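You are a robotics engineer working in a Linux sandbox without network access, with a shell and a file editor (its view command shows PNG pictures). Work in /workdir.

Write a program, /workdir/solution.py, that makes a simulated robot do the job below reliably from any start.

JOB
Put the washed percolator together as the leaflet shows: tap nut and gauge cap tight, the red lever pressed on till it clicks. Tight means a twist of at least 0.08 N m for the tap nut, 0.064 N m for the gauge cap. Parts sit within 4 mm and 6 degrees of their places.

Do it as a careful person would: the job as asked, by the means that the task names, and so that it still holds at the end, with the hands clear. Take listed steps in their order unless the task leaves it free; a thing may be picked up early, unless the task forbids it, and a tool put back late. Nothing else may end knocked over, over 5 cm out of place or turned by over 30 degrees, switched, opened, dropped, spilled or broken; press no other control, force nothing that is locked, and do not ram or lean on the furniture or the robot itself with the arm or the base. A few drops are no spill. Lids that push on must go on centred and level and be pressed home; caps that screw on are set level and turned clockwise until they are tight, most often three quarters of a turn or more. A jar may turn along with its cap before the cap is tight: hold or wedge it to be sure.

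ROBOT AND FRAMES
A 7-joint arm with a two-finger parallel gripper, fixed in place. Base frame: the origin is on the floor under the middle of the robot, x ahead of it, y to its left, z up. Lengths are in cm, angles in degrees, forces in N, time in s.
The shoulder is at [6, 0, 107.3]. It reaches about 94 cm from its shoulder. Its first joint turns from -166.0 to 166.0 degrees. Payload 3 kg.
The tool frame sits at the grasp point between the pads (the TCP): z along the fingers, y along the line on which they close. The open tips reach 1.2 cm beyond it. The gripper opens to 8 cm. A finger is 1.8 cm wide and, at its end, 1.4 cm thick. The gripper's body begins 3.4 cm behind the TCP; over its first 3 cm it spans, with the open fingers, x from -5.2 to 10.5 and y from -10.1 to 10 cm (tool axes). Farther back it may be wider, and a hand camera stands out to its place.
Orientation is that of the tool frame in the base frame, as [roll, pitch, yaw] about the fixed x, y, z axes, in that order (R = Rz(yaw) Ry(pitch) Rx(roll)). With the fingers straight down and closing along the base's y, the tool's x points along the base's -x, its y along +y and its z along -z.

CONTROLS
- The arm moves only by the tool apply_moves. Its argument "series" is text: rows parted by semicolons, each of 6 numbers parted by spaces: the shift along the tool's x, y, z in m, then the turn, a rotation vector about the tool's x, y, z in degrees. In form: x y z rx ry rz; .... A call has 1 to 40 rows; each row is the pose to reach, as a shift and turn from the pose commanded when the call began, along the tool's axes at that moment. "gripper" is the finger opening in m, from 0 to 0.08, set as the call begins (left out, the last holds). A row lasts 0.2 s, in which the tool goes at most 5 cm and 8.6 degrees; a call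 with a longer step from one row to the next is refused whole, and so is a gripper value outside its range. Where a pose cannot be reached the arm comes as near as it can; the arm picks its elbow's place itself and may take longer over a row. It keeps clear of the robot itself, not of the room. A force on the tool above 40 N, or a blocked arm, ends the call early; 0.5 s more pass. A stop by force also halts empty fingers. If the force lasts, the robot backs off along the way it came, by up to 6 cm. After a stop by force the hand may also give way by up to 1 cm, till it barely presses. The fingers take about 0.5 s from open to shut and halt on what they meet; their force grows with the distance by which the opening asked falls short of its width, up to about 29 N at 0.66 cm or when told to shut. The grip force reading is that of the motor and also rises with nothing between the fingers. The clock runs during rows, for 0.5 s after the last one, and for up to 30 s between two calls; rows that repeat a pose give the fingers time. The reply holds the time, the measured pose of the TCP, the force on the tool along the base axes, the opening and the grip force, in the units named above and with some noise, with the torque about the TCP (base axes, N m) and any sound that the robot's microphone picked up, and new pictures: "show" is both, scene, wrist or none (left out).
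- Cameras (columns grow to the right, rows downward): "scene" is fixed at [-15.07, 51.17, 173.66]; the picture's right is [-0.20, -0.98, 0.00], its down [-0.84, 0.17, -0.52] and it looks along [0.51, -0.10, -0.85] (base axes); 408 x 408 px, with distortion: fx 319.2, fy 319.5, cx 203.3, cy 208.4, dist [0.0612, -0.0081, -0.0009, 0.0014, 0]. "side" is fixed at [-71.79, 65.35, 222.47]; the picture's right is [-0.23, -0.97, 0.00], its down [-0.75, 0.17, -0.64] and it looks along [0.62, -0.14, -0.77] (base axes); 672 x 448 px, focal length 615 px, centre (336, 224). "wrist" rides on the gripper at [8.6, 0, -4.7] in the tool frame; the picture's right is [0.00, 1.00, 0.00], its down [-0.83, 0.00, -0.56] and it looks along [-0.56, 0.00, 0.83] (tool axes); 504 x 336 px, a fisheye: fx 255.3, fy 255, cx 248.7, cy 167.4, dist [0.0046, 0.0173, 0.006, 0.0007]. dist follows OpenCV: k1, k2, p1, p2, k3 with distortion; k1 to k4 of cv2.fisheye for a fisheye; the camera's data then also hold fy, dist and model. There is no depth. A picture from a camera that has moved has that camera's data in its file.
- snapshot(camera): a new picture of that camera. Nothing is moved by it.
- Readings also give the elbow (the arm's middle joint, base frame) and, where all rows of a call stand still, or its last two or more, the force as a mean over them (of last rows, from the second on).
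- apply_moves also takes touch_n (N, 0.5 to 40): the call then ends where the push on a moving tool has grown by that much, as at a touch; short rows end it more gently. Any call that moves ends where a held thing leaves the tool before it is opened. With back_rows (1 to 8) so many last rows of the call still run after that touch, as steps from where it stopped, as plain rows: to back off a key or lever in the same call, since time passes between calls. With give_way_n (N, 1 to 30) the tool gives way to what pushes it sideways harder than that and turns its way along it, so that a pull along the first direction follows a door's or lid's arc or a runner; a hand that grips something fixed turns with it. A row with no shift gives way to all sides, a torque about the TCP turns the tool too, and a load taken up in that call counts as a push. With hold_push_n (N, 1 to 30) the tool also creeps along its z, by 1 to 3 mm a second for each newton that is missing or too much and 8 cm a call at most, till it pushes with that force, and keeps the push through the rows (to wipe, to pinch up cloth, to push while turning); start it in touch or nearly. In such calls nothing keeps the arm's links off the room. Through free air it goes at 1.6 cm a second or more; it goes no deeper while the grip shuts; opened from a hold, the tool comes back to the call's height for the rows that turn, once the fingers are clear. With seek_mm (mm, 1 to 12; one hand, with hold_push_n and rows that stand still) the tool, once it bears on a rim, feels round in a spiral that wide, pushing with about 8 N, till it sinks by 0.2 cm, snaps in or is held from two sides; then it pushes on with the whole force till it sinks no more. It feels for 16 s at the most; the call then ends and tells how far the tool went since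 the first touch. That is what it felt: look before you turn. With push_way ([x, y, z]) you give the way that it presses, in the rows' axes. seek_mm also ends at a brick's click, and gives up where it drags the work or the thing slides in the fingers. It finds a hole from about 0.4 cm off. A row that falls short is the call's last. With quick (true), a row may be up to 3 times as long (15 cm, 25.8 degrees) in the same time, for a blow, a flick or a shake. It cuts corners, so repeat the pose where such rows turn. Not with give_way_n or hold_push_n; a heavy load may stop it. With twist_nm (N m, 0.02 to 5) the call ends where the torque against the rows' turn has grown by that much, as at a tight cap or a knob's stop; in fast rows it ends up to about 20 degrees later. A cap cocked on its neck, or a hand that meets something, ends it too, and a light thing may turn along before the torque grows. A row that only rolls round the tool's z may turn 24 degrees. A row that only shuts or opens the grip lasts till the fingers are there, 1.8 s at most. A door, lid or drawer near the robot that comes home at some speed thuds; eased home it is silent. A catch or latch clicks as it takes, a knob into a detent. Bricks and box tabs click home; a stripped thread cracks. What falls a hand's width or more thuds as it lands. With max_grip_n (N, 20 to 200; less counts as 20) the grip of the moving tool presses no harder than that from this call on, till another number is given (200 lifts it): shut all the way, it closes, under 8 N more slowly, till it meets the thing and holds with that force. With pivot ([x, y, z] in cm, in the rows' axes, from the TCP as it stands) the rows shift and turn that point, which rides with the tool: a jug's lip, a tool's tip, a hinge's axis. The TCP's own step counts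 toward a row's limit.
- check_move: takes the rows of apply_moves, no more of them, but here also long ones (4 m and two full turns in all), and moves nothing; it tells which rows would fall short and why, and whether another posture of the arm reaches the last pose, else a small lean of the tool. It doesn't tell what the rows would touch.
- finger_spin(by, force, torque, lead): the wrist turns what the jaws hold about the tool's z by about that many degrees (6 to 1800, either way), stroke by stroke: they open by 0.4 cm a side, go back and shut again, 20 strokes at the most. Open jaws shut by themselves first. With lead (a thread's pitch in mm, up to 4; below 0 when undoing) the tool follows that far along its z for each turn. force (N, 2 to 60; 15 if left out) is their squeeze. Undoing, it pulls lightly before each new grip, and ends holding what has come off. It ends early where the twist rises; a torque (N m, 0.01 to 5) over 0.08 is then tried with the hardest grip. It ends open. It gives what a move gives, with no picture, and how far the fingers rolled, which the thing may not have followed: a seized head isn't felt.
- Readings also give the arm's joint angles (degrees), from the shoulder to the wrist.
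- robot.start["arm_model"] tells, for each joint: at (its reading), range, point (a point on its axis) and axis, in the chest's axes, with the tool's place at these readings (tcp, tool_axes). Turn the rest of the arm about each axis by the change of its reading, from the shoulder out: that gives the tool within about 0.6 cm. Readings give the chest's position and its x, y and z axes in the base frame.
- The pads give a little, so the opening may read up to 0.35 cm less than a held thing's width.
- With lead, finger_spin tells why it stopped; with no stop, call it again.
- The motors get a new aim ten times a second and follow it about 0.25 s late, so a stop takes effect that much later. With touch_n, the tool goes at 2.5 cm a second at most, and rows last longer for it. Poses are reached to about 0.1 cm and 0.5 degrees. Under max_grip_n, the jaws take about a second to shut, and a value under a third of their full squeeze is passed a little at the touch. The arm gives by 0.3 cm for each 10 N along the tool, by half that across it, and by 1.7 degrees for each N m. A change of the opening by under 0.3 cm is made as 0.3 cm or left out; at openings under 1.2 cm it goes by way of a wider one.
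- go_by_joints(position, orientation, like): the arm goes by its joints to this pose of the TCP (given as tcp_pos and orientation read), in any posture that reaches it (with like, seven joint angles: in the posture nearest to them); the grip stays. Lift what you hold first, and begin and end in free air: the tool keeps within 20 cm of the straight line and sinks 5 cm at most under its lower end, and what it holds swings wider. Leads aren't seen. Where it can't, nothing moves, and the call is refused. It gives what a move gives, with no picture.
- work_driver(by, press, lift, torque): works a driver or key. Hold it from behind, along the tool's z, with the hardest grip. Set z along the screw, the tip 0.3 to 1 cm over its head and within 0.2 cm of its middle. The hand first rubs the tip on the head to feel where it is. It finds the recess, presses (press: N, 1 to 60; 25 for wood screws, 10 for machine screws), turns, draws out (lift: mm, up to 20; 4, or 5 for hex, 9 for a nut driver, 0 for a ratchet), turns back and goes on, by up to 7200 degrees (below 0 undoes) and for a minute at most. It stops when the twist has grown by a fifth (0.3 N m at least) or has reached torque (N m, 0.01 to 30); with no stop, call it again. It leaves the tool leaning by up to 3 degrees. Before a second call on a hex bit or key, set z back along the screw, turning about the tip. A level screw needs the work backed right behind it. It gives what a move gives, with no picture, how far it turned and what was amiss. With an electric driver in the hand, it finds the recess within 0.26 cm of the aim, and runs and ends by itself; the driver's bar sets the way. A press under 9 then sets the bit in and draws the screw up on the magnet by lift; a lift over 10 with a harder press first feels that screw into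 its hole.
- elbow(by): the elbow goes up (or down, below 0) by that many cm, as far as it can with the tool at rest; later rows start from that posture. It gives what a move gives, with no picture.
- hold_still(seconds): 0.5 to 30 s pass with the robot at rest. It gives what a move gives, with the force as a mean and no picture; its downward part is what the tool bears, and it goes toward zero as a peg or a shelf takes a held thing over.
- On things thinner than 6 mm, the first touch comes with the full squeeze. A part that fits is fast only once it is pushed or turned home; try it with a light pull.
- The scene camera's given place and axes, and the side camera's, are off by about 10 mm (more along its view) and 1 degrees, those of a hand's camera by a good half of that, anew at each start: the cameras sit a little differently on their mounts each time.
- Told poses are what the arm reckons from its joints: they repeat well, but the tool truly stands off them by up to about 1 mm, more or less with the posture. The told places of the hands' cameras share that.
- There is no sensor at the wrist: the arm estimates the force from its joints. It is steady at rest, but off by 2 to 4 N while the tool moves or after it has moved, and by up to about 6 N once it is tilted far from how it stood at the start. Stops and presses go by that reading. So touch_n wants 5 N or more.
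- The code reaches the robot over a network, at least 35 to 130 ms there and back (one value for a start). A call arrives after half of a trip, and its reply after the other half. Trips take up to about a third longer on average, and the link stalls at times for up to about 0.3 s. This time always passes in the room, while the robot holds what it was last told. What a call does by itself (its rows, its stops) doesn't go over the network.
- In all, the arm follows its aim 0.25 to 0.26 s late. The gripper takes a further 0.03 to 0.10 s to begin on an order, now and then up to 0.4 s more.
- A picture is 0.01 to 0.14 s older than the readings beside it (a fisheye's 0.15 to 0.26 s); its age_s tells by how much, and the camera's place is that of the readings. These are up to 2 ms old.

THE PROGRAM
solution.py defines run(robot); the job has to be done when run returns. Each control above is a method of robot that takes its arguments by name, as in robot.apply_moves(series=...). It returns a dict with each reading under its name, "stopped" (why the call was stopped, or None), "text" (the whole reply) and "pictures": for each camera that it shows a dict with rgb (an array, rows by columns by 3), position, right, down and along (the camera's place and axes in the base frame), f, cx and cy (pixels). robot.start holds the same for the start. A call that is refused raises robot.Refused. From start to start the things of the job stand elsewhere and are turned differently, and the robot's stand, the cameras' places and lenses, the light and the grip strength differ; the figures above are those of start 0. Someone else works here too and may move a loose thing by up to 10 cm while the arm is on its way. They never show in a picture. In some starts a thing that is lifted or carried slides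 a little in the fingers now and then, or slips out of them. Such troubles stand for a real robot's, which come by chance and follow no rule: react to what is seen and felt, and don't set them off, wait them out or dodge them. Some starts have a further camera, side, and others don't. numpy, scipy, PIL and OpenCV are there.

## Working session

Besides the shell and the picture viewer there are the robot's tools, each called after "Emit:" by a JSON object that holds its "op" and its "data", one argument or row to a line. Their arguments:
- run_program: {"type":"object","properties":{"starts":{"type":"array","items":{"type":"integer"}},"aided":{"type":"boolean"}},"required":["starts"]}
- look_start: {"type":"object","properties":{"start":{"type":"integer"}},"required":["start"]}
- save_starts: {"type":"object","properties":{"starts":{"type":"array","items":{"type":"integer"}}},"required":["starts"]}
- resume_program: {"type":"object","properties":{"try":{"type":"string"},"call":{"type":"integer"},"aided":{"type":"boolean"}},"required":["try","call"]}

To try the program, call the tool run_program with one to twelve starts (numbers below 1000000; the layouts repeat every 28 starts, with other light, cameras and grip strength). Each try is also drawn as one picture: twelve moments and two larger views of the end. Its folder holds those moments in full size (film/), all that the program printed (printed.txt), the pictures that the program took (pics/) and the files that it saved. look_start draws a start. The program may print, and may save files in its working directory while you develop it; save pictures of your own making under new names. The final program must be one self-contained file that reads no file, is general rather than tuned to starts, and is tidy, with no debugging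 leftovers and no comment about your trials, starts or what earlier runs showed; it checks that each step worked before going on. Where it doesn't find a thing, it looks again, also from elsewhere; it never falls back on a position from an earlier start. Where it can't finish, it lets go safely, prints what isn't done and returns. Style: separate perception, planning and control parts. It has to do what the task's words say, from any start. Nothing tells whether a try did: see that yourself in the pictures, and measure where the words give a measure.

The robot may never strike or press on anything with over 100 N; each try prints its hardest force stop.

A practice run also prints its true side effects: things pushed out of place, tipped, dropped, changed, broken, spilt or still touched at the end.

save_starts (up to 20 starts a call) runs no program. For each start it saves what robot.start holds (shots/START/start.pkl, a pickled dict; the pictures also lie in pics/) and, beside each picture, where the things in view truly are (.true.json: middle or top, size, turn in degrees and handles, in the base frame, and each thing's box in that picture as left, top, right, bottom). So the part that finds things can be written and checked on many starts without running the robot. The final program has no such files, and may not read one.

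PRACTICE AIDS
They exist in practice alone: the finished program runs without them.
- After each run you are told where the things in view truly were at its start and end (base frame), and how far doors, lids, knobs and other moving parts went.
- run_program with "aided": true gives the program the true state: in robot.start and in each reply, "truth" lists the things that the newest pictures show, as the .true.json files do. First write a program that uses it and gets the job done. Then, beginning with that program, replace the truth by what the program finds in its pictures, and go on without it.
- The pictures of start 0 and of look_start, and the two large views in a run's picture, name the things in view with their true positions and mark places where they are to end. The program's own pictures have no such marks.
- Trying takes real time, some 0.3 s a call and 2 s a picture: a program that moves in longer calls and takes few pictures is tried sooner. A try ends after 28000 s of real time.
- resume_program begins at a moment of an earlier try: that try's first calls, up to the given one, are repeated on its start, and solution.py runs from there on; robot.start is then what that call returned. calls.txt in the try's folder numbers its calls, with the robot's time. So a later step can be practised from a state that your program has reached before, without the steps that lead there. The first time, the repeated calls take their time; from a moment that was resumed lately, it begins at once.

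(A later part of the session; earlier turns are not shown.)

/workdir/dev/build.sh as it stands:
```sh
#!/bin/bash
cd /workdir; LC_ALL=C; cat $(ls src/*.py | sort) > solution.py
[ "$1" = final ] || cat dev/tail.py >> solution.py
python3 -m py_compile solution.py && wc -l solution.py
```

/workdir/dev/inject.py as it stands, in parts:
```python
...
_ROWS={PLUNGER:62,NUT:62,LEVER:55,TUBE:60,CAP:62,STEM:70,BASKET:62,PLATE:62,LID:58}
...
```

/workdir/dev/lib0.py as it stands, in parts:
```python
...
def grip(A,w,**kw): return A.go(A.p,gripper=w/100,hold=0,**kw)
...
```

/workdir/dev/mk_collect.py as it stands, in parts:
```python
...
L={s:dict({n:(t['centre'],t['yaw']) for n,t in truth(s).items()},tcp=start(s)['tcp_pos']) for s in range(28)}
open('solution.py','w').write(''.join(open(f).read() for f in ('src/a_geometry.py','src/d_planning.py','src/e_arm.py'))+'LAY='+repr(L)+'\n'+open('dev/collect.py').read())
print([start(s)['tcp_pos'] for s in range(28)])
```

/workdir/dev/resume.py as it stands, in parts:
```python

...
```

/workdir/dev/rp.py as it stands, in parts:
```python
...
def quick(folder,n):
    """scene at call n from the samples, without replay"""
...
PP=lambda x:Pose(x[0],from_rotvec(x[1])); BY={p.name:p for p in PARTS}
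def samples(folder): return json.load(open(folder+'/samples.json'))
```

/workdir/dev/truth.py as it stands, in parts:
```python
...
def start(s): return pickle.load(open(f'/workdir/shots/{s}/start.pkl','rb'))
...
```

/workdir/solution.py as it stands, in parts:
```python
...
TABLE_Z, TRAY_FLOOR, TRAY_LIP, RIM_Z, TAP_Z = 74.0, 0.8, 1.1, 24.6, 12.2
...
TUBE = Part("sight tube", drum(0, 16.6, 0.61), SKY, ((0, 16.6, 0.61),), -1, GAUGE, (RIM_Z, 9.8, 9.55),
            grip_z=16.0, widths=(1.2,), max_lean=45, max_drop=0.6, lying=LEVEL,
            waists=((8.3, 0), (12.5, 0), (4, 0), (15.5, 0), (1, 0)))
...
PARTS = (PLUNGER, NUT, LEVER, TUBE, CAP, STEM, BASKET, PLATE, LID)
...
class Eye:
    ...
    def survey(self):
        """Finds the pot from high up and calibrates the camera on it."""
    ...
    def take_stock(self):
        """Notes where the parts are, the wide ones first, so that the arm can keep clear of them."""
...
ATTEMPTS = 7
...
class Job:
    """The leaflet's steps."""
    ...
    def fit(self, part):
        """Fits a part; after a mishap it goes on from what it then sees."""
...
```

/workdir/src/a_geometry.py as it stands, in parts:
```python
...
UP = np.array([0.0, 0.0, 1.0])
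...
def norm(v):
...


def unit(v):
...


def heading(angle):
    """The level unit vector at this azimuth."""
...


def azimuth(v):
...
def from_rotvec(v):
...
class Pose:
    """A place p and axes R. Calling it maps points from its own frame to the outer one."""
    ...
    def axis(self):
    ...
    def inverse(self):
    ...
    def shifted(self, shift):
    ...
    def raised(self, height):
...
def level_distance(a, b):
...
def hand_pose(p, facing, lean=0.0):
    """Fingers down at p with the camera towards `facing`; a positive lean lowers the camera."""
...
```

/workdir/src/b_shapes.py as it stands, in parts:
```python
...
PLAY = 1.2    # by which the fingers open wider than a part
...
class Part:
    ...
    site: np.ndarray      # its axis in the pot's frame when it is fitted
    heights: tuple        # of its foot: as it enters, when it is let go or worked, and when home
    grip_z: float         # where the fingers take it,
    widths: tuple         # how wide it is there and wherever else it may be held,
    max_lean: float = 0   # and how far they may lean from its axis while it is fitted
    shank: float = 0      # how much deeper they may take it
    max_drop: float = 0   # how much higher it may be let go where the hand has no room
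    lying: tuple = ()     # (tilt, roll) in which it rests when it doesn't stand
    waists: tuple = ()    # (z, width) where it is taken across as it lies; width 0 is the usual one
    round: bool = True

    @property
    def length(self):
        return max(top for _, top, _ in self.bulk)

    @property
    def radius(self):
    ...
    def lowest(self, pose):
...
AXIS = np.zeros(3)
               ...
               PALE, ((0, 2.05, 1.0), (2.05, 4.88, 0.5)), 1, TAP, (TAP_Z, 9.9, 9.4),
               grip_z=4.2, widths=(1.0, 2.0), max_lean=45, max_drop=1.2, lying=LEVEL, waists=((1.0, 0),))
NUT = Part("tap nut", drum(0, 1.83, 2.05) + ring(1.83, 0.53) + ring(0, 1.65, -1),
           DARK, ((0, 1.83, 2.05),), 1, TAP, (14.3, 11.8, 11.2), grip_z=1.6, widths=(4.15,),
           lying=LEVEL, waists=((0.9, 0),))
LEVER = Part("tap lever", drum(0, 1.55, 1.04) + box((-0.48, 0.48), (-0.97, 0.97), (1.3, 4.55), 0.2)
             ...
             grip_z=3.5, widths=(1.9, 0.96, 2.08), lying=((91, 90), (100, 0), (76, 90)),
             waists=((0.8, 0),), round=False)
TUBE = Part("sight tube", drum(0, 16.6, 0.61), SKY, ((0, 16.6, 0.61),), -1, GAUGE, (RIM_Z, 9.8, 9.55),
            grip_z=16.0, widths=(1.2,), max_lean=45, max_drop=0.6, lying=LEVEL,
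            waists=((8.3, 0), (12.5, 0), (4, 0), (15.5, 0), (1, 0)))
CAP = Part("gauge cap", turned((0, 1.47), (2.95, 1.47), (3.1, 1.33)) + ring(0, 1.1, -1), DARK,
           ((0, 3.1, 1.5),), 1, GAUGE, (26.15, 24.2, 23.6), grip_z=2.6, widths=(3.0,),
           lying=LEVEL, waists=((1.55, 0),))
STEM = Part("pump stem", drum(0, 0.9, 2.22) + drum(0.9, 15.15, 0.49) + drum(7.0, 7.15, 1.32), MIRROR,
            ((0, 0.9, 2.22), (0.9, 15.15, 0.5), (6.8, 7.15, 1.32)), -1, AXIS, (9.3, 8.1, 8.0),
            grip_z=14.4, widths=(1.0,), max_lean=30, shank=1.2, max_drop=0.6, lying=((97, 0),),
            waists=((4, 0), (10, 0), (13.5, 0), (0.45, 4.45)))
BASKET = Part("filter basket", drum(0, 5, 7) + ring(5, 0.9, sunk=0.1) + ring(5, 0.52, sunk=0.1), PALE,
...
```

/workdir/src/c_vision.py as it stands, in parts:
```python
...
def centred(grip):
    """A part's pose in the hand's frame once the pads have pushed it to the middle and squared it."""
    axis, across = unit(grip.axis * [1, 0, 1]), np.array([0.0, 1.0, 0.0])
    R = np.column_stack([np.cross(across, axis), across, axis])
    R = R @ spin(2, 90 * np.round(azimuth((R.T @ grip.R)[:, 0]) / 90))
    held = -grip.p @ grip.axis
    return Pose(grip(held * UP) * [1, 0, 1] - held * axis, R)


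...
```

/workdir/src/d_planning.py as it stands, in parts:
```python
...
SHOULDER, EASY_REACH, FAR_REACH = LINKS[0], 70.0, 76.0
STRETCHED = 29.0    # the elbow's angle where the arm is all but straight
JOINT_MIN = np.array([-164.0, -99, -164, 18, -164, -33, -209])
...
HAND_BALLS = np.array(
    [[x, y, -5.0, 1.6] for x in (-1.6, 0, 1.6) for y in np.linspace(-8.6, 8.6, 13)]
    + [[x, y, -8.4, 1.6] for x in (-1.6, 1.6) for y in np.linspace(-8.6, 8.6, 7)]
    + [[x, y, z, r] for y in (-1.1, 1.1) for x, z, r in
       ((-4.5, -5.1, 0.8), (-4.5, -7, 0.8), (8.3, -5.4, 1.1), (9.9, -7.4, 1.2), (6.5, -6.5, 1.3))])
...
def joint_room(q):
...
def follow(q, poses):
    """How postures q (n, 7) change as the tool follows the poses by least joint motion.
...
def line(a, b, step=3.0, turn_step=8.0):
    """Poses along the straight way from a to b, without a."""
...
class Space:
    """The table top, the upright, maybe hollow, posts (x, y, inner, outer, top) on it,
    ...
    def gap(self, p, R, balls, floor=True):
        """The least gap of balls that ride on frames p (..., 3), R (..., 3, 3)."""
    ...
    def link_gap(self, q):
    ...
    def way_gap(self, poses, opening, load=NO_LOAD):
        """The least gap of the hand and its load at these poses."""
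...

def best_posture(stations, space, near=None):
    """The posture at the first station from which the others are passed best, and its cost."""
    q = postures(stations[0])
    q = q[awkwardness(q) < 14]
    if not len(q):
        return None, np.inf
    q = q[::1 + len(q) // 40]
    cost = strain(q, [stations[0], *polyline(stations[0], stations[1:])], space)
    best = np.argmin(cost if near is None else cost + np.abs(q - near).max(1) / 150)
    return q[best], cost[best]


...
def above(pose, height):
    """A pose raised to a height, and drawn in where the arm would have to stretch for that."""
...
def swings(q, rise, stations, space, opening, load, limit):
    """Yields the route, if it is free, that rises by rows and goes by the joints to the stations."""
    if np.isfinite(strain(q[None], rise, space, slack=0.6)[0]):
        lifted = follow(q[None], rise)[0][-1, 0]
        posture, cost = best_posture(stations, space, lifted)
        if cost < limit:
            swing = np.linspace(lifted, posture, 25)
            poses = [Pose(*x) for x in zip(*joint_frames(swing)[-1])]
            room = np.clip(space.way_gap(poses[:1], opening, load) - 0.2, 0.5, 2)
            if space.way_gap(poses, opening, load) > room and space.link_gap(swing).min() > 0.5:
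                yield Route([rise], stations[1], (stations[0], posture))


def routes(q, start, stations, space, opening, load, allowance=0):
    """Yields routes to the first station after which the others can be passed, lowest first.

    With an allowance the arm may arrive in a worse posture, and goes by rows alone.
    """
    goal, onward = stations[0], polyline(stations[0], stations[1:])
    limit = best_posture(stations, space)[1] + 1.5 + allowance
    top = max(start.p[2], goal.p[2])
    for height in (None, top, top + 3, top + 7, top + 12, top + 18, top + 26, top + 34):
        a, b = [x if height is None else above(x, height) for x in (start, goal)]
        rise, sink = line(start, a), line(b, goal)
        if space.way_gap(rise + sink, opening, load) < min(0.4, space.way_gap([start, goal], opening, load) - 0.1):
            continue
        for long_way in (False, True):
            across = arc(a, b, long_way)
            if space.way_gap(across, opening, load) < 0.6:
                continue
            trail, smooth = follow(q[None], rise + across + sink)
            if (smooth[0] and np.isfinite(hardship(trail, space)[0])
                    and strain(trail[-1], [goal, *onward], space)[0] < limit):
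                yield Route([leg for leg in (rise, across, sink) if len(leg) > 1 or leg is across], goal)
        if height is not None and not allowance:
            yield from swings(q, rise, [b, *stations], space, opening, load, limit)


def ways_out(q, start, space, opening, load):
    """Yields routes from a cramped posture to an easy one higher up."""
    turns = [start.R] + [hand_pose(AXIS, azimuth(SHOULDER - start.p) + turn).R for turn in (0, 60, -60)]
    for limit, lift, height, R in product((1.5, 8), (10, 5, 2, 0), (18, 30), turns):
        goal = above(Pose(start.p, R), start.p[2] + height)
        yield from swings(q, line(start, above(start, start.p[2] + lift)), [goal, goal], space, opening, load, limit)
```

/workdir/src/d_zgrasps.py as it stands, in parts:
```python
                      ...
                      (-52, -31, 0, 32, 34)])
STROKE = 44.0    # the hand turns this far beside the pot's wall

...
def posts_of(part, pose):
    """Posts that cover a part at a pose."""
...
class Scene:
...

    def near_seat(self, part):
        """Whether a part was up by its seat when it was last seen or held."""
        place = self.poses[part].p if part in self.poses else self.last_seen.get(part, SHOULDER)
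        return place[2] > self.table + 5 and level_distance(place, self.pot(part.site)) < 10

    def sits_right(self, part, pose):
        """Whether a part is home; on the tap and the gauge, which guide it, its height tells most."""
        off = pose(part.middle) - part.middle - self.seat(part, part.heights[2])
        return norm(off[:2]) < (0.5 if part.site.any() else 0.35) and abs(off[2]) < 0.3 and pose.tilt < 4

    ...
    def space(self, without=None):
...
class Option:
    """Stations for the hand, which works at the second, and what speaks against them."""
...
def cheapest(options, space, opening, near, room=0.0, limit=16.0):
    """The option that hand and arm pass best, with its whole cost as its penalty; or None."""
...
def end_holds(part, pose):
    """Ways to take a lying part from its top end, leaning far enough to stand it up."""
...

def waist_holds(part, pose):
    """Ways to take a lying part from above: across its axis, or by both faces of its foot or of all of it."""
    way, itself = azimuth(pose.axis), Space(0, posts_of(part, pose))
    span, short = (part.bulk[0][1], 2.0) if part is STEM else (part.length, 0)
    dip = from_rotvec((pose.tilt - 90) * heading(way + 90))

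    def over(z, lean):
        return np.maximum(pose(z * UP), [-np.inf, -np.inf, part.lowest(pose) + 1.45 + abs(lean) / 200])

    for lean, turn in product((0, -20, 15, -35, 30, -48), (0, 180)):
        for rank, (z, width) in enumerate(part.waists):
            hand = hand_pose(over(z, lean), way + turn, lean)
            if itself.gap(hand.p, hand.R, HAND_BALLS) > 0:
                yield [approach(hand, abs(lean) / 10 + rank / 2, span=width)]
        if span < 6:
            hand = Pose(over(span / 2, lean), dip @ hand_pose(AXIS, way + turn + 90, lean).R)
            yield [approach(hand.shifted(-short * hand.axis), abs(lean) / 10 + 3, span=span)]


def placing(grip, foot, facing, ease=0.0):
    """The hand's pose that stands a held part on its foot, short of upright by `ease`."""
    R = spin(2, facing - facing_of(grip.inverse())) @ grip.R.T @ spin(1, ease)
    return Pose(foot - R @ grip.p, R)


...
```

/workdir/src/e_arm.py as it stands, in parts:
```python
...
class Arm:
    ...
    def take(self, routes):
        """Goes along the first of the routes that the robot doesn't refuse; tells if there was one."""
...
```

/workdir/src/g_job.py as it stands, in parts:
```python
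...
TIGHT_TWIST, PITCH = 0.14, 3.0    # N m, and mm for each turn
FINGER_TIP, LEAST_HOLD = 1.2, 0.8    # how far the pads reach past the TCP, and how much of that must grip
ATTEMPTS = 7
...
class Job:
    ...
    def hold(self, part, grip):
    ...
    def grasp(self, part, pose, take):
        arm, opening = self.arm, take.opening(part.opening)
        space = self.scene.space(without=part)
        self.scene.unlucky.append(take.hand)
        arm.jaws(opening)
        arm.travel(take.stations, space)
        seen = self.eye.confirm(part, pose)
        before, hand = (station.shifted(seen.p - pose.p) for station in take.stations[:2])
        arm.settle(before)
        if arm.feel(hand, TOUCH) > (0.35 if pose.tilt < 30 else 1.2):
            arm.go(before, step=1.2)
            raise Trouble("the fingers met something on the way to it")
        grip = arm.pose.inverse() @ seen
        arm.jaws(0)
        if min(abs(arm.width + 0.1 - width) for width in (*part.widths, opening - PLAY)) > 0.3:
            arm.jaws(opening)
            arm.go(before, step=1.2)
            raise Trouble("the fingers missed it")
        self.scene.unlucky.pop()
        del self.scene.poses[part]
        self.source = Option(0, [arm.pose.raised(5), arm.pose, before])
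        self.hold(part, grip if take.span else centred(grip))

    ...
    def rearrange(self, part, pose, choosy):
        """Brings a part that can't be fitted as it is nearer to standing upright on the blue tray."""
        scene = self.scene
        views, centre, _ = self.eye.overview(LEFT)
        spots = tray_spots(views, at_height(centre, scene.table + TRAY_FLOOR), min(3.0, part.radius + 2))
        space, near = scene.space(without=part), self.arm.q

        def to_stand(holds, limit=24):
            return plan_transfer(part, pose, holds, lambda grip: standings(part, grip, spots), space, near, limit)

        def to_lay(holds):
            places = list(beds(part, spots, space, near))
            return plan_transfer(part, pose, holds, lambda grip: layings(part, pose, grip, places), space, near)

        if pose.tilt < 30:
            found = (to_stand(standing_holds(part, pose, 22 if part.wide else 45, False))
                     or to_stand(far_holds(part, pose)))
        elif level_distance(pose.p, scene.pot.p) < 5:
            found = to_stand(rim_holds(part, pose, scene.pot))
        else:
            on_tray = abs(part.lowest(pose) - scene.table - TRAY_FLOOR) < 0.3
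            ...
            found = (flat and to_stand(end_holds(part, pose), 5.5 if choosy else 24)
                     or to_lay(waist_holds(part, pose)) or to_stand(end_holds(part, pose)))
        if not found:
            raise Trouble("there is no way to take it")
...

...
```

```bash
cd /workdir; python3 - <<'E'
import re
p='src/d_zgrasps.py'; s=open(p).read()
a=s.index('def waist_holds'); b=s.index('def placing')
s=s[:a]+'''def straddle(point, R, width, floor, penalty):
    """Yields the way, if it is deep enough, to come down with the fingers on both sides of a point."""
    up, opening = unit(UP - R[2, 1] * R[:, 1]), width + PLAY
    tips = point[2] + FINGER_TIP * R[2, 2] - 0.7 * abs(R[2, 0]) - (opening / 2 + 1.4) * abs(R[2, 1])
    hand = Pose(point + max(0, floor + 0.25 - tips) * up, R)
    if norm(hand.p - point) < 1.05:
        yield Option(penalty, [hand.shifted(4.5 * up), hand, hand.raised(5)], span=width)


def waist_holds(part, pose, skews=(0,), rolls=(0,)):
    """Ways to take a lying part from above: across its axis, or by both faces of its foot or of all of it."""
    way, floor, itself = azimuth(pose.axis), part.lowest(pose), Space(0, posts_of(part, pose))
    span, short = (part.bulk[0][1], 2.0) if part is STEM else (part.length, 0)
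    dip = from_rotvec((pose.tilt - 90) * heading(way + 90))
    for lean, turn, skew in product((0, -20, 15, -30, 25, -40, 32, -48), (0, 180), skews):
        penalty, holds = (abs(lean) + abs(skew)) / 10, []
        for (rank, (z, width)), roll in product(enumerate(part.waists), rolls):
            R = from_rotvec(roll * heading(way)) @ hand_pose(AXIS, way + turn + skew, lean).R
            holds += straddle(pose(z * UP), R, width, floor, penalty + rank / 2 + abs(roll) / 10)
        yield from ([hold] for hold in holds if itself.gap(hold.hand.p, hold.hand.R, HAND_BALLS) > 0)
        if span < 6:
            R = dip @ hand_pose(AXIS, way + turn + skew + 90, lean).R
            yield from ([hold] for hold in straddle(pose(span / 2 * UP) - short * R[:, 2], R, span, floor, penalty + 3))


'''+s[b:]
s=s.replace("STROKE = 44.0 ","FINGER_TIP = 1.2    # how far the pads reach past the TCP\nSTROKE = 44.0 ")
open(p,'w').write(s)
p='src/g_job.py'; s=open(p).read()
s=s.replace("FINGER_TIP, LEAST_HOLD = 1.2, 0.8    # how far the pads reach past the TCP, and how much of that must grip","LEAST_HOLD = 0.8    # how much of a part's top the pads must cover")
s=s.replace("self.hold(part, grip if take.span else centred(grip))","self.hold(part, centred(grip))")
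s=s.replace("""                     or to_lay(waist_holds(part, pose)) or to_stand(end_holds(part, pose)))""","""                     or to_lay(waist_holds(part, pose)) or to_stand(end_holds(part, pose))
                     or to_lay(waist_holds(part, pose, (0, -8, 8, -16, 16), (0, -10, 10, -20, 20))))""")
open(p,'w').write(s)
p='src/c_vision.py'; s=open(p).read()
s=s.replace('''    axis, across = unit(grip.axis * [1, 0, 1]), np.array([0.0, 1.0, 0.0])
''','''    axis, across = unit(grip.axis * [1, 0, 1]), np.array([0.0, 1.0, 0.0])
    if abs(grip.axis[1]) > 0.7:
        return Pose(R=from_rotvec(np.degrees(np.cross(grip.axis, np.sign(grip.axis[1]) * across)))) @ grip
''')
open(p,'w').write(s)
p='src/b_shapes.py'; s=open(p).read()
s=s.replace("waists=((1.0, 0),))","waists=((1.0, 2.0),))").replace("waists=((0.9, 0),))","waists=((0.9, 4.15),))").replace("waists=((0.8, 0),)","waists=((0.8, 2.08),)").replace("waists=((1.55, 0),))","waists=((1.55, 3.0),))")
s=s.replace("waists=((8.3, 0), (12.5, 0), (4, 0), (15.5, 0), (1, 0)))","waists=tuple((z, 1.2) for z in (8.3, 12.5, 4, 15.5, 1)))").replace("waists=((4, 0), (10, 0), (13.5, 0), (0.45, 4.45)))","waists=((4, 1.0), (10, 1.0), (13.5, 1.0), (0.45, 4.45)))")
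s=s.replace("where it is taken across as it lies; width 0 is the usual one","where it is taken across as it lies")
open(p,'w').write(s)
E
dev/build.sh final; cat dev/v0.py | head -20
cat > dev/t15.py <<'E'
exec(open('/workdir/dev/rp.py').read())
for f,n in (('038_start80',259),('038_start60',338),('032_start1',278)):
    f='runs/'+f; job=quick(f,n); sc=job.scene
    S=[s for s in samples(f) if s['kind']=='search' and s['part']=='pump stem' and s['truth'][2]>80 and level_distance(PP(s['pose'])(STEM.middle),np.array(s['truth'][0]))<1.2]
    pose=PP(max(S,key=lambda s:s['q'])['pose']); sc.poses[STEM]=pose; job.hold(None,None); space=sc.space(without=STEM); near=job.arm.q
    for floor in (1.1,0.3):
      space.floor=sc.table+floor
      t0=time.time(); out=[]
      for opts in waist_holds(STEM,pose,(0,-8,8,-16,16),(0,-10,10,-20,20)):
        o=cheapest(opts,space,STEM.opening,near)
        if o: out.append((round(o.penalty,1),round(pose.inverse()(o.hand.p)[2],1),o.span,round(180-o.hand.tilt),round(space.way_gap(o.stations,o.opening(2.2)),1)))
      print(f,'%.0fs'%(time.time()-t0),[tuple(map(float,x)) for x in sorted(out)[:6]])
E
timeout 550 python3 dev/t15.py
```

```text
1798 solution.py
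import os; os.environ['OMP_NUM_THREADS']=os.environ['OPENBLAS_NUM_THREADS']='1'
import sys,time,pickle,glob; sys.path.insert(0,'/workdir/dev')
for f in sorted(glob.glob('/workdir/src/*.py')): exec(compile(open(f).read(),f,'exec'))
from data import *
np.set_printoptions(precision=2,suppress=True,linewidth=200)
def views(s,tags=None,cal=Calibration()):
    o=[]
    for tag,pic,tr,p,R,w in log(s):
        if tags and tag not in tags: continue
        v=View(pic,Pose(p,R),w,cal); v.tag=tag; v.truth={t['name']:t for t in tr}; v.raw=pic['rgb']; o.append(v)
    return o
def true_pot(s):
    P=truth(s)['percolator']; t=P['yaw']-90
    return Pose(at_height(np.array(P['centre'])-4.4*heading(t),74),spin(2,t))
def calibrated(s,tags=None):
    cp,cR,g,p,R=pickle.load(open('/workdir/dev/cal.pkl','rb'))[s]
    return views(s,tags,Calibration(Pose(cp,cR),g)),Pose(p,R)
def overlay(v,items,centre=None,half=None,size=300,gain=1.,mask=False):
    im=np.clip(v.rgb,0,255).astype(np.uint8)
    if mask: im[v.depth.repeat(3,0).repeat(3,1)[:336,:504]<50]//=2
runs/038_start80 1s [(12.0, 0.2, 0.9, 31.0, 0.7), (14.4, 0.3, 0.9, 32.0, 0.8)]
runs/038_start80 1s [(12.0, 0.2, 0.9, 31.0, 0.7), (14.4, 0.3, 0.9, 32.0, 0.8)]
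runs/038_start60 2s [(10.6, 0.4, 0.9, 33.0, 0.4)]
runs/038_start60 2s [(10.6, 0.4, 0.9, 33.0, 0.4)]
runs/032_start1 3s []
runs/032_start1 3s [(14.8, 0.4, 4.45, 49.0, 0.2)]
```

```bash
cd /workdir; dev/build.sh; cat dev/resume.py >> solution.py; echo 'N_FITTED,N_END,LAST=5,6,(-3.5,13.5,25)' >> solution.py; sed -n 248,253p runs/038_start80/calls.txt | cut -c1-150
```

```text
1896 solution.py
248 767.0 s apply_moves
249 767.1 s snapshot
250 772.5 s apply_moves
251 774.3 s apply_moves
252 780.9 s apply_moves
253 781.0 s snapshot
```

Emit:
{"op": "resume_program", "data": {
  "try": "038_start80",
  "call": 250,
  "aided": true
}}

```text
start 80: the program ran to its end; ended at 1131 s after 79 calls; force stops 0; side effects: none; picture: runs/039_start80/film.png
truly, at the start (base frame, cm): percolator middle [41.0, 44.5, 86.3], turned -45.0 degrees; tap plunger middle [0.1, 67.0, 77.2], turned -47.0 degrees; sight tube middle [52.5, 16.7, 83.1], turned -35.0 degrees; pump stem middle [78.6, 23.5, 82.4], turned -35.0 degrees; filter basket middle [65.1, 29.6, 77.3], turned -35.0 degrees; spreader plate middle [65.1, 10.9, 75.8], turned -35.0 degrees; percolator lid middle [18.6, 70.8, 77.4], turned -47.0 degrees; tap nut middle [4.4, 62.5, 75.7], turned -47.0 degrees; tap lever middle [9.1, 57.4, 77.1], turned -47.0 degrees; gauge cap middle [13.4, 55.6, 76.3], turned -73.0 degrees; teal parts tray middle [65.2, 20.0, 75.9], turned -35.0 degrees
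truly, at the end (base frame, cm): percolator middle [40.9, 44.4, 86.3], turned -46.0 degrees; tap plunger middle [31.4, 35.2, 85.8], turned -34.0 degrees; sight tube middle [43.8, 34.0, 91.9], turned -12.0 degrees; pump stem middle [57.7, 48.4, 75.4], turned 11.0 degrees; filter basket middle [65.1, 29.6, 77.3], turned -35.0 degrees; spreader plate middle [65.1, 10.9, 75.8], turned -35.0 degrees; percolator lid middle [18.6, 70.8, 77.4], turned -47.0 degrees; tap nut middle [31.5, 35.2, 86.1], turned 21.0 degrees; tap lever middle [31.4, 35.2, 89.4], turned -45.0 degrees; gauge cap middle [43.8, 34.0, 99.2], turned -103.0 degrees
pump stem: the fingers missed it
pump stem: there is no free way to the place
pump stem: the pump stem was not found
pump stem: the pump stem was not found
pump stem: the pump stem was not found
pump stem: the pump stem was not found
pump stem: the pump stem was not found
Stopped: the pump stem could not be fitted. Not done: pump stem, filter basket, spreader plate, percolator lid
```

```bash
cd /workdir; cut -c1-210 runs/039_start80/trace.txt | head -70
```

```text
#1 774s apply_ gripper=0.03 [56.20 40.40 113.83] F [-1 -0 0] w2.99 
#16 802s go_by_ [29.04 48.86 106.27] F [-0 0 2] w2.99 
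#20 808s go_by_ [40.43 44.35 109.97] F [0 1 1] w2.99 
= calibrate 8 views q0.76 [43.90 47.46 74.05] t0.0 y-135
= calibrate 
= search percolator lid 2v q0.88 [1.74 -34.36 0.74] t0.5 y135 truth [1.7 -34.4] z0.8 t0
= search spreader plate 2v q0.88 [10.54 40.98 0.84] t0.3 y135 truth [10.5 40.9] z0.8 t0
= search filter basket 2v q0.69 [-2.52 27.66 0.83] t0.4 y45 truth [-2.6 27.6] z0.8 t0
> fit pump stem #30
  = search pump stem 2v q0.59 [-6.09 14.90 2.18] t94.0 y-117 truth [-9.6 8.3] z-2.6 t97
  = search pump stem 2v q0.60 [-6.06 14.98 2.35] t98.4 y-118 truth [-9.6 8.3] z-2.6 t97
  = plan_transfer none
  > rearrange pump stem #38
   = tray_spots 8
   = plan_transfer none
   = plan_transfer none
   = plan_transfer none
   = plan_transfer 11.9 [-7.15 15.10 4.01] t149.4 y-30 1.7 [13.75 -20.86 5.16] t149.4 y13
   > pick pump stem #42
    #43 909s apply_ gripper=0.021 [15.01 -31.12 26.21] F [1 0 0] w2.09 
    = confirm [-0.03 0.00 -0.00]
    #50 927s apply_ touch_n=8 [-7.19 15.11 4.05] F [-1 0 1] w2.09 
    #51 928s apply_ gripper=0 [-7.21 15.12 4.10] F [-1 -1 2] w1.28 
    #52 929s apply_ gripper=0.021 [-7.19 15.07 4.08] F [0 0 0] w2.09 
    !! pick the fingers missed it
   !! rearrange the fingers missed it
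  !! attempt the fingers missed it
 > recover  #53
  MOVED pump stem [56.6, 48.3, 75.4] [57.7, 48.4, 75.4] #56
  = search pump stem 2v q0.65 [-5.36 14.53 2.35] t97.0 y-133 truth [-10.5 9.0] z-2.6 t97
  = plan_transfer none
  > rearrange pump stem #58
   = tray_spots 8
   = plan_transfer none
   = plan_transfer 12.4 [-6.59 14.77 3.98] t147.3 y-32 1.7 [13.77 -21.08 4.76] t147.3 y27
   > pick pump stem #62
    #63 957s apply_ gripper=0.021 [14.99 -31.08 26.29] F [2 0 0] w2.09 
    #65 960s go_by_ [15.73 -30.53 44.29] F [-0 1 -1] w2.09 
    #68 965s go_by_ [25.86 -22.83 62.29] F [-1 0 1] w2.09 
    #71 971s go_by_ [49.59 -4.69 80.24] F [-0 1 0] w2.09 
    !! pick there is no free way to the place
   !! rearrange there is no free way to the place
  !! attempt there is no free way to the place
 > recover  #72
  = search pump stem 0v none truth [-10.5 9.0] z-2.6 t97
  = search pump stem 0v none truth [-10.5 9.0] z-2.6 t97
  = search pump stem 0v none truth [-10.5 9.0] z-2.6 t97
  = search pump stem 0v none truth [-10.5 9.0] z-2.6 t97
  = search pump stem 0v none truth [-10.5 9.0] z-2.6 t97
  = search pump stem 0v none truth [-10.5 9.0] z-2.6 t97
  = search pump stem 0v none truth [-10.5 9.0] z-2.6 t97
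  = search pump stem 0v none truth [-10.5 9.0] z-2.6 t97
  = search pump stem 0v none truth [-10.5 9.0] z-2.6 t97
  !! attempt the pump stem was not found
 > recover  #73
  = search pump stem 0v none truth [-10.5 9.0] z-2.6 t97
  = search pump stem 0v none truth [-10.5 9.0] z-2.6 t97
  = search pump stem 0v none truth [-10.5 9.0] z-2.6 t97
  = search pump stem 0v none truth [-10.5 9.0] z-2.6 t97
  = search pump stem 0v none truth [-10.5 9.0] z-2.6 t97
  = search pump stem 0v none truth [-10.5 9.0] z-2.6 t97
  = search pump stem 0v none truth [-10.5 9.0] z-2.6 t97
  = search pump stem 0v none truth [-10.5 9.0] z-2.6 t97
  !! attempt the pump stem was not found
 > recover  #74
  = search pump stem 0v none truth [-10.5 9.0] z-2.6 t97
  = search pump stem 0v none truth [-10.5 9.0] z-2.6 t97
  = search pump stem 0v none truth [-10.5 9.0] z-2.6 t97
  = search pump stem 0v none truth [-10.5 9.0] z-2.6 t97
  = search pump stem 0v none truth [-10.5 9.0] z-2.6 t97
```

```bash
cd /workdir; python3 - <<'E'
p='src/d_planning.py'; s=open(p).read()
s=s.replace("def best_posture(stations, space, near=None):","def best_posture(stations, space, near=None, count=40):")
s=s.replace("q = q[::1 + len(q) // 40]","q = q[::1 + len(q) // count]")
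s=s.replace("posture, cost = best_posture(stations, space, lifted)","posture, cost = best_posture(stations, space, lifted, count=200)")
s=s.replace("goal = above(Pose(start.p, R), start.p[2] + height)","goal = above(Pose(start.p, R), min(start.p[2] + height, CEILING))")
s=s.replace("    top = max(start.p[2], goal.p[2])\n","    top = max(min(start.p[2], CEILING), goal.p[2])\n")
s=s.replace("STRETCHED = 29.0 ","CEILING = TABLE_Z + 56    # the hand goes no higher just to get out of a cramped posture\nSTRETCHED = 29.0 ")
open(p,'w').write(s)
p='src/g_job.py'; s=open(p).read()
s=s.replace("""        if min(abs(arm.width + 0.1 - width) for width in (*part.widths, opening - PLAY)) > 0.3:
""","""        if not (abs(arm.width - take.span) < 0.55 if take.span else
                any(abs(arm.width + 0.1 - width) < 0.3 for width in part.widths)):
""")
open(p,'w').write(s)
E
grep -n "snug" src/*.py | head; dev/build.sh; cat dev/resume.py >> solution.py; echo 'N_FITTED,N_END,LAST=5,6,(-3.5,13.5,25)' >> solution.py
```

```text
src/c_vision.py:365:    snug, sinks = (0.03, 0.05, 0.15, 0.4, 0.6, 0.01), np.arange(-2, 0.5, 0.1)
src/c_vision.py:366:    kept, sunk = best([0], AXIS[None], snug), best([0], sinks[:, None] * UP, snug)
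src/d_zgrasps.py:107:    snug: float = 0    # by how much the fingers open less, and the hand needs less room, in a tight place
src/d_zgrasps.py:111:        return (self.span + PLAY if self.span else usual) - self.snug
src/d_zgrasps.py:125:        gap = space.way_gap(way, option.opening(opening)) + option.snug
src/d_zgrasps.py:178:        yield [Option(abs(turn) / 2, stations, snug=0.6)]
1898 solution.py
```

Emit:
{"op": "resume_program", "data": {
  "try": "038_start80",
  "call": 250,
  "aided": true
}}

```text
start 80: the program ran to its end; ended at 3341 s after 428 calls; force stops 0; side effects: none; picture: runs/040_start80/film.png
truly, at the start (base frame, cm): percolator middle [41.0, 44.5, 86.3], turned -45.0 degrees; tap plunger middle [0.1, 67.0, 77.2], turned -47.0 degrees; sight tube middle [52.5, 16.7, 83.1], turned -35.0 degrees; pump stem middle [78.6, 23.5, 82.4], turned -35.0 degrees; filter basket middle [65.1, 29.6, 77.3], turned -35.0 degrees; spreader plate middle [65.1, 10.9, 75.8], turned -35.0 degrees; percolator lid middle [18.6, 70.8, 77.4], turned -47.0 degrees; tap nut middle [4.4, 62.5, 75.7], turned -47.0 degrees; tap lever middle [9.1, 57.4, 77.1], turned -47.0 degrees; gauge cap middle [13.4, 55.6, 76.3], turned -73.0 degrees; teal parts tray middle [65.2, 20.0, 75.9], turned -35.0 degrees
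truly, at the end (base frame, cm): percolator middle [40.9, 44.4, 86.3], turned -46.0 degrees; sight tube middle [43.8, 34.0, 91.9], turned -12.0 degrees; pump stem middle [46.4, 51.1, 89.0], turned 20.0 degrees; filter basket middle [65.1, 29.6, 77.3], turned -35.0 degrees; spreader plate middle [65.1, 10.9, 75.8], turned -35.0 degrees; percolator lid middle [18.6, 70.8, 77.4], turned -47.0 degrees; tap nut middle [31.5, 35.2, 86.1], turned 21.0 degrees; tap lever middle [31.4, 35.2, 89.4], turned -45.0 degrees; gauge cap middle [43.8, 34.0, 99.2], turned -103.0 degrees; percolator leaflet middle [32.0, 93.2, 87.3], turned -46.0 degrees; blue parts tray middle [15.1, 67.5, 74.5], turned -47.0 degrees
pump stem: the pump stem was not found
pump stem: the pump stem was not found
pump stem: the pump stem was not found
pump stem: the pump stem was not found
pump stem: the pump stem was not found
pump stem: the pump stem was not found
pump stem: the pump stem was not found
Stopped: the pump stem could not be fitted. Not done: pump stem, filter basket, spreader plate, percolator lid
```

Emit:
{"op": "resume_program", "data": {
  "try": "038_start60",
  "call": 292,
  "aided": true
}}

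```text
start 60: the program ran to its end; ended at 1171 s after 134 calls; force stops 0; side effects: none; picture: runs/041_start60/film.png
truly, at the start (base frame, cm): percolator middle [44.5, 41.0, 86.3], turned -45.0 degrees; tap plunger middle [11.3, 48.0, 76.5], turned 149.0 degrees; sight tube middle [56.3, 15.2, 83.1], turned -35.0 degrees; pump stem middle [79.6, 22.6, 82.4], turned 67.0 degrees; filter basket middle [68.9, 28.1, 77.3], turned -35.0 degrees; spreader plate middle [69.0, 9.4, 75.8], turned -35.0 degrees; percolator lid middle [25.7, 64.6, 77.4], turned -45.0 degrees; tap nut middle [8.9, 58.1, 75.7], turned -42.0 degrees; tap lever middle [3.7, 63.7, 75.7], turned 135.0 degrees; gauge cap middle [19.1, 49.2, 76.3], turned 128.0 degrees; blue parts tray middle [22.3, 61.2, 74.5], turned -45.0 degrees
truly, at the end (base frame, cm): percolator middle [44.4, 40.9, 86.3], turned -45.0 degrees; tap plunger middle [35.1, 31.5, 85.8], turned -165.0 degrees; sight tube middle [47.5, 30.4, 91.9], turned -9.0 degrees; pump stem middle [61.9, 49.1, 75.4], turned -174.0 degrees; filter basket middle [68.9, 28.1, 77.3], turned -35.0 degrees; spreader plate middle [69.0, 9.4, 75.8], turned -35.0 degrees; percolator lid middle [25.7, 64.6, 77.4], turned -45.0 degrees; tap nut middle [35.1, 31.6, 86.1], turned 43.0 degrees; tap lever middle [35.1, 31.5, 89.4], turned 136.0 degrees; gauge cap middle [47.5, 30.4, 99.2], turned 95.0 degrees; blue parts tray middle [22.3, 61.2, 74.5], turned -45.0 degrees
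pump stem: there is no way to take it
pump stem: there is no free way to the place
pump stem: there is no way to take it
pump stem: there is no free way to the place
pump stem: there is no way to take it
pump stem: there is no free way to the place
pump stem: there is no way to take it
Stopped: the pump stem could not be fitted. Not done: pump stem, filter basket, spreader plate, percolator lid
```

```bash
cd /workdir; cut -c1-200 runs/040_start80/trace.txt | sed -n 9,95p; echo; cut -c1-200 runs/041_start60/trace.txt | sed -n 8,50p
```

```text
> fit pump stem #30
  = search pump stem 2v q0.47 [-3.69 23.14 2.08] t96.7 y-98 truth [-4.3 -0.8] z7.4 t42
  = search pump stem 2v q0.33 [-4.36 23.80 3.10] t97.1 y-82 truth [-4.3 -0.8] z7.4 t42
  = search pump stem 2v q0.40 [-20.76 4.98 3.01] t96.7 y78 truth [-4.3 -0.8] z7.4 t42
  = search pump stem 2v q0.37 [27.71 19.84 1.55] t92.3 y172 truth [-4.3 -0.8] z7.4 t42
  = search pump stem 2v q0.46 [-11.15 -25.64 1.84] t96.1 y-100 truth [-4.3 -0.8] z7.4 t42
  = search pump stem 2v q0.32 [-13.03 -39.38 2.00] t95.7 y95 truth [-4.3 -0.8] z7.4 t42
  = search pump stem 3v q0.39 [-1.89 22.84 3.14] t101.3 y-84 truth [-4.3 -0.8] z7.4 t42
  #66 1078s go_by_ [-7.41 19.21 29.31] F [0 -1 1] w3.04 
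  = search pump stem 3v q0.44 [-2.72 26.48 2.26] t95.1 y158 truth [-4.3 -0.8] z7.4 t42
  = search pump stem 3v q0.36 [28.35 -22.28 1.35] t89.1 y168 truth [-4.3 -0.8] z7.4 t42
  = search pump stem 3v q0.48 [-11.49 -20.03 3.13] t91.8 y-93 truth [-4.3 -0.8] z7.4 t42
  = search pump stem 2v q0.36 [-13.00 -19.77 1.90] t94.2 y-94 truth [-4.3 -0.8] z7.4 t42
  !! attempt the pump stem was not found
 > recover  #84
  = search pump stem 2v q0.41 [-2.95 21.95 4.37] t108.1 y-102 truth [-4.3 -0.8] z7.4 t42
  = search pump stem 2v q0.39 [-20.97 4.99 2.29] t97.4 y82 truth [-4.3 -0.8] z7.4 t42
  = search pump stem 2v q0.39 [-3.41 -17.92 2.67] t98.0 y-11 truth [-4.3 -0.8] z7.4 t42
  = search pump stem 2v q0.49 [-13.24 -25.87 1.59] t92.8 y-94 truth [-4.3 -0.8] z7.4 t42
  = search pump stem 2v q0.33 [-12.93 -41.71 2.34] t97.7 y96 truth [-4.3 -0.8] z7.4 t42
  = search pump stem 3v q0.40 [-2.17 23.18 2.14] t97.8 y-84 truth [-4.3 -0.8] z7.4 t42
  #117 1412s go_by_ [-7.40 19.27 29.36] F [0 -1 0] w3.04 
  = search pump stem 3v q0.41 [-2.95 26.67 2.36] t96.7 y147 truth [-4.3 -0.8] z7.4 t42
  = search pump stem 3v q0.38 [29.70 -21.53 1.62] t94.7 y176 truth [-4.3 -0.8] z7.4 t42
  = search pump stem 3v q0.48 [-11.75 -20.36 2.87] t91.2 y-92 truth [-4.3 -0.8] z7.4 t42
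  = search pump stem 2v q0.34 [-12.35 -19.60 3.28] t97.9 y-96 truth [-4.3 -0.8] z7.4 t42
  !! attempt the pump stem was not found
 > recover  #135
  = search pump stem 2v q0.40 [-3.37 22.14 4.20] t108.7 y-101 truth [-4.3 -0.8] z7.4 t42
  = search pump stem 2v q0.42 [-22.07 12.16 1.73] t95.8 y1 truth [-4.3 -0.8] z7.4 t42
  = search pump stem 2v q0.39 [-3.51 -17.96 2.64] t98.0 y-11 truth [-4.3 -0.8] z7.4 t42
  = search pump stem 2v q0.51 [-10.94 -25.25 2.25] t98.1 y-101 truth [-4.3 -0.8] z7.4 t42
  = search pump stem 2v q0.33 [-12.99 -39.39 2.06] t96.8 y96 truth [-4.3 -0.8] z7.4 t42
  = search pump stem 2v q0.35 [-12.85 -45.24 2.33] t98.3 y97 truth [-4.3 -0.8] z7.4 t42
  = search pump stem 3v q0.43 [-2.78 22.95 2.75] t98.3 y-81 truth [-4.3 -0.8] z7.4 t42
  #172 1763s go_by_ [-7.40 19.30 29.32] F [0 -0 0] w3.04 
  = search pump stem 3v q0.42 [-2.46 26.41 1.59] t89.4 y154 truth [-4.3 -0.8] z7.4 t42
  = search pump stem 3v q0.36 [29.81 -21.46 1.63] t95.1 y176 truth [-4.3 -0.8] z7.4 t42
  = search pump stem 3v q0.48 [-13.33 -20.02 1.35] t92.5 y-94 truth [-4.3 -0.8] z7.4 t42
  = search pump stem 2v q0.36 [-12.68 -20.29 2.18] t96.5 y-97 truth [-4.3 -0.8] z7.4 t42
  = search pump stem 2v q0.33 [-14.90 -38.27 3.13] t99.0 y80 truth [-4.3 -0.8] z7.4 t42
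  !! attempt the pump stem was not found
 > recover  #194
  = search pump stem 2v q0.41 [-3.37 22.98 2.41] t98.0 y-95 truth [-4.3 -0.8] z7.4 t42
  = search pump stem 2v q0.52 [-14.36 12.52 0.80] t87.2 y-90 truth [-4.3 -0.8] z7.4 t42
  = search pump stem 2v q0.25 [-21.34 9.30 3.18] t97.0 y-28 truth [-4.3 -0.8] z7.4 t42
  = search pump stem 2v q0.23 [-9.95 21.03 2.18] t96.7 y-171 truth [-4.3 -0.8] z7.4 t42
  = search pump stem 2v q0.36 [-3.26 -17.83 2.85] t99.1 y-12 truth [-4.3 -0.8] z7.4 t42
  = search pump stem 2v q0.52 [-13.59 -25.94 1.27] t92.4 y-94 truth [-4.3 -0.8] z7.4 t42
  = search pump stem 2v q0.34 [-12.82 -41.70 2.33] t97.1 y96 truth [-4.3 -0.8] z7.4 t42
  = search pump stem 2v q0.36 [-12.63 -45.09 2.43] t98.3 y98 truth [-4.3 -0.8] z7.4 t42
  = search pump stem 3v q0.40 [-2.19 23.17 2.30] t98.3 y-83 truth [-4.3 -0.8] z7.4 t42
  #239 2150s go_by_ [-7.37 19.28 29.38] F [0 -1 0] w3.04 
  = search pump stem 3v q0.44 [4.59 20.45 2.68] t100.0 y-79 truth [-4.3 -0.8] z7.4 t42
  = search pump stem 3v q0.38 [29.47 -20.43 2.59] t101.2 y-177 truth [-4.3 -0.8] z7.4 t42
  = search pump stem 3v q0.50 [-11.69 -20.33 2.84] t90.7 y-92 truth [-4.3 -0.8] z7.4 t42
  = search pump stem 2v q0.32 [-13.13 -35.51 3.15] t97.9 y91 truth [-4.3 -0.8] z7.4 t42
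  !! attempt the pump stem was not found
 > recover  #257
  = search pump stem 2v q0.40 [6.81 14.69 2.25] t96.8 y-78 truth [-4.3 -0.8] z7.4 t42
  = search pump stem 2v q0.38 [-17.21 11.76 2.24] t92.4 y88 truth [-4.3 -0.8] z7.4 t42
  = search pump stem 2v q0.37 [26.84 -20.82 1.69] t93.0 y179 truth [-4.3 -0.8] z7.4 t42
  = search pump stem 2v q0.50 [-13.81 -26.02 1.01] t91.1 y-92 truth [-4.3 -0.8] z7.4 t42
  = search pump stem 2v q0.30 [-12.77 -40.85 3.19] t104.5 y97 truth [-4.3 -0.8] z7.4 t42
  = search pump stem 2v q0.33 [-13.09 -39.38 1.99] t96.1 y95 truth [-4.3 -0.8] z7.4 t42
  = search pump stem 3v q0.41 [-1.52 23.14 2.78] t104.8 y-71 truth [-4.3 -0.8] z7.4 t42
  #294 2495s go_by_ [-7.37 19.32 29.27] F [0 -2 0] w3.04 
  = search pump stem 3v q0.40 [-3.31 25.71 1.56] t91.8 y148 truth [-4.3 -0.8] z7.4 t42
  = search pump stem 3v q0.37 [28.22 -21.05 0.76] t89.9 y179 truth [-4.3 -0.8] z7.4 t42
  = search pump stem 3v q0.49 [-11.51 -20.23 3.02] t92.7 y-94 truth [-4.3 -0.8] z7.4 t42
  = search pump stem 2v q0.33 [-12.12 -34.61 4.43] t106.9 y98 truth [-4.3 -0.8] z7.4 t42
  = search pump stem 2v q0.33 [-11.67 -37.95 3.27] t97.3 y97 truth [-4.3 -0.8] z7.4 t42
  !! attempt the pump stem was not found
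 > recover  #316
  = search pump stem 2v q0.42 [-3.30 22.94 2.49] t97.6 y-94 truth [-4.3 -0.8] z7.4 t42
  = search pump stem 2v q0.50 [-13.68 12.63 1.31] t89.2 y-91 truth [-4.3 -0.8] z7.4 t42
  = search pump stem 2v q0.25 [-12.69 4.09 0.80] t0.6 y135 truth [-4.3 -0.8] z7.4 t42
  #331 2720s go_by_ [22.51 7.64 29.10] F [1 1 0] w3.04 
  = search pump stem 2v q0.38 [26.69 -5.22 2.72] t99.0 y0 truth [-4.3 -0.8] z7.4 t42
  = search pump stem 2v q0.52 [-13.48 -25.95 1.35] t92.5 y-94 truth [-4.3 -0.8] z7.4 t42
  = search pump stem 2v q0.30 [-13.12 -39.47 2.09] t96.3 y95 truth [-4.3 -0.8] z7.4 t42
  = search pump stem 3v q0.41 [-0.60 23.25 2.62] t101.3 y-76 truth [-4.3 -0.8] z7.4 t42
  = search pump stem 3v q0.36 [1.56 23.31 3.43] t98.6 y-69 truth [-4.3 -0.8] z7.4 t42
  = search pump stem 3v q0.36 [28.21 -21.09 0.67] t89.8 y179 truth [-4.3 -0.8] z7.4 t42
  = search pump stem 3v q0.49 [-13.41 -19.89 1.30] t92.8 y-94 truth [-4.3 -0.8] z7.4 t42
  = search pump stem 2v q0.37 [-12.71 -20.37 2.79] t95.7 y-95 truth [-4.3 -0.8] z7.4 t42
  !! attempt the pump stem was not found

  = search pump stem 2v q0.61 [-7.68 10.88 2.18] t96.8 y-145 truth [-13.8 6.6] z-2.4 t97
  = search pump stem 2v q0.56 [-7.73 10.91 2.51] t98.8 y-145 truth [-13.8 6.6] z-2.4 t97
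  = plan_transfer none
  > rearrange pump stem #34
   = tray_spots 8
   = plan_transfer none
   = plan_transfer none
   = plan_transfer none
   = plan_transfer none
   !! rearrange there is no way to take it
  !! attempt there is no way to take it
 > recover  #38
  = search pump stem 2v q0.59 [-7.62 10.84 2.26] t96.4 y-146 truth [-13.8 6.6] z-2.4 t97
  = plan_transfer none
  > rearrange pump stem #43
   = tray_spots 8
   = plan_transfer none
   = plan_transfer 10.8 [-8.74 11.36 3.90] t147.4 y-46 3.1 [16.72 -26.91 4.74] t147.4 y-5
   > pick pump stem #47
    #48 978s apply_ gripper=0.021 [14.34 -31.36 25.77] F [1 0 1] w2.11 
    #50 981s go_by_ [14.30 -31.36 43.72] F [0 1 2] w2.11 
    #53 986s go_by_ [18.95 -28.39 55.96] F [1 -1 0] w2.11 
    #56 990s go_by_ [18.98 -28.41 55.96] F [0 0 1] w2.11 
    !! pick there is no free way to the place
   !! rearrange there is no free way to the place
  !! attempt there is no free way to the place
 > recover  #57
  = search pump stem 2v q0.55 [-7.63 10.80 2.54] t98.0 y-146 truth [-13.8 6.6] z-2.4 t97
  = plan_transfer none
  > rearrange pump stem #62
   = tray_spots 8
   = plan_transfer none
   = plan_transfer none
   = plan_transfer none
   = plan_transfer none
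   !! rearrange there is no way to take it
  !! attempt there is no way to take it
 > recover  #66
  = search pump stem 2v q0.56 [-7.63 10.88 2.14] t96.5 y-146 truth [-13.8 6.6] z-2.4 t97
  = plan_transfer none
  > rearrange pump stem #71
   = tray_spots 8
   = plan_transfer none
```

```bash
cd /workdir; cat > dev/t17.py <<'E'
exec(open('/workdir/dev/rp.py').read())
f,n='runs/038_start60',338
job=quick(f,n); sc=job.scene
S=[s for s in samples(f) if s['kind']=='search' and s['part']=='pump stem' and s['truth'][2]>80 and level_distance(PP(s['pose'])(STEM.middle),np.array(s['truth'][0]))<1.2]
pose=PP(max(S,key=lambda s:s['q'])['pose']); sc.poses[STEM]=pose; job.hold(None,None); space=sc.space(without=STEM); near=job.arm.q
for opts in waist_holds(STEM,pose,(0,-8,8,-16,16),(0,-10,10,-20,20)):
    o=cheapest(opts,space,STEM.opening,near)
    if o:
        g=o.stations[0]; print(o.penalty,o.posture,sc.pot.inverse()(g.p))
        for h in (5,10,15,20,25,30):
            for b in (above(g,g.p[2]+h),g.raised(h)):
                w=line(g,b); tr,sm=follow(o.posture[None],w)
                print(h,sc.pot.inverse()(b.p),'hand %.1f'%space.way_gap(w,2.1),'link %.1f'%space.link_gap(tr).min(),sm,'room %.0f'%joint_room(tr).min(),'%.1f'%best_posture([b,*o.stations],space,count=200)[1])
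E
timeout 550 python3 dev/t17.py
```

```text
10.649297770425067 [  34.23   70.12   -5.1    41.37   21.79   96.77 -139.  ] [-9.01 11.09  8.47]
5 [-7.85 10.83 13.47] hand -0.4 link 3.7 [ True] room 26 3.0
5 [-9.01 11.09 13.47] hand 0.4 link 3.8 [ True] room 24 3.0
10 [-6.38 10.49 18.47] hand -1.0 link 3.8 [ True] room 27 3.0
10 [-9.01 11.09 18.47] hand 0.4 link 4.1 [ True] room 21 3.2
15 [-5.66 10.32 23.47] hand -0.9 link 3.9 [ True] room 27 3.0
15 [-9.01 11.09 23.47] hand 0.4 link 4.1 [False] room -0 inf
20 [-5.   10.17 28.47] hand -0.8 link 3.9 [ True] room 26 3.0
20 [-9.01 11.09 28.47] hand 0.4 link 4.0 [False] room -7 inf
25 [-4.01  9.95 33.47] hand -0.8 link 3.9 [ True] room 26 3.0
25 [-9.01 11.09 33.47] hand 0.4 link -3.6 [False] room -7 inf
30 [-2.68  9.64 38.47] hand -0.7 link 4.0 [ True] room 27 3.0
30 [-9.01 11.09 38.47] hand 0.4 link -13.4 [False] room -11 inf
```

```bash
cd /workdir; python3 - <<'E'
p='src/d_zgrasps.py'; s=open(p).read()
a=s.index('    def near_seat'); b=s.index('    def sits_right')
s=s[:a]+'''    def near_seat(self, part):
        """Whether a part was last seen up by its seat, or was lost where it may have fallen on it."""
        place, reach = (self.poses[part].p, 10) if part in self.poses else (self.last_seen.get(part, SHOULDER), 25)
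        return place[2] > self.table + part.heights[2] - 3 and level_distance(place, self.pot(part.site)) < reach

'''+s[b:]
open(p,'w').write(s)
E
cat dev/bi.sh dev/inject.py
```

```text
#!/bin/bash
cd /workdir; dev/build.sh; echo "INJECT='$1'" >> solution.py; cat dev/inject.py >> solution.py; python3 -m py_compile solution.py


# ---------------------------------------------------------------- dev: injected drops
import os
_rng=np.random.default_rng(int.from_bytes(os.urandom(4),'little')); _inj={}
_ROWS={PLUNGER:62,NUT:62,LEVER:55,TUBE:60,CAP:62,STEM:70,BASKET:62,PLATE:62,LID:58}
_rows=Arm.rows
def _r(s,poses,**o):
    part=_S['job'].scene.held
    if part and part.name in INJECT and not o:
        left=_inj.setdefault(part,int(_rng.integers(3,_ROWS[part])))
        if 0<=left<len(poses):
            _inj[part]=-1
            if left: _rows(s,poses[:left])
            _w('INJECT',part.name,_pp(s.pose@_S['job'].grip),'#%d'%_S['robot'].n)
            _rows(s,poses[left:left+3],gripper=(s.width+1)/100); _rows(s,[s.pose],gripper=0)
            raise Trouble('injected drop')
        if left>0: _inj[part]=left-len(poses)
    return _rows(s,poses,**o)
Arm.rows=_r
ATTEMPTS=3
_fit=Job.fit
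def _f2(s,part):
    try: _fit(s,part)
    except Trouble as e:
        _w('FAILED',part.name,_tr(part))
        if s.scene.held or part in(STEM,): raise
        s.scene.poses.setdefault(part,Pose([0,0,0]))
Job.fit=_f2
```

```bash
cd /workdir; sed -i 's/place\[2\] > self.table + part.heights\[2\] - 3 and/place[2] > self.table + 5 and/' src/d_zgrasps.py; dev/bi.sh "pump stem sight tube"; cat >> solution.py <<'E'
def _asm(s):
    s.eye.survey(); s.eye.take_stock()
    for p in PARTS[:6]: s.fit(p)
Job.assemble=_asm
_ROWS[STEM]=45; _ROWS[TUBE]=45; ATTEMPTS=4
E
```

```text
1898 solution.py
```

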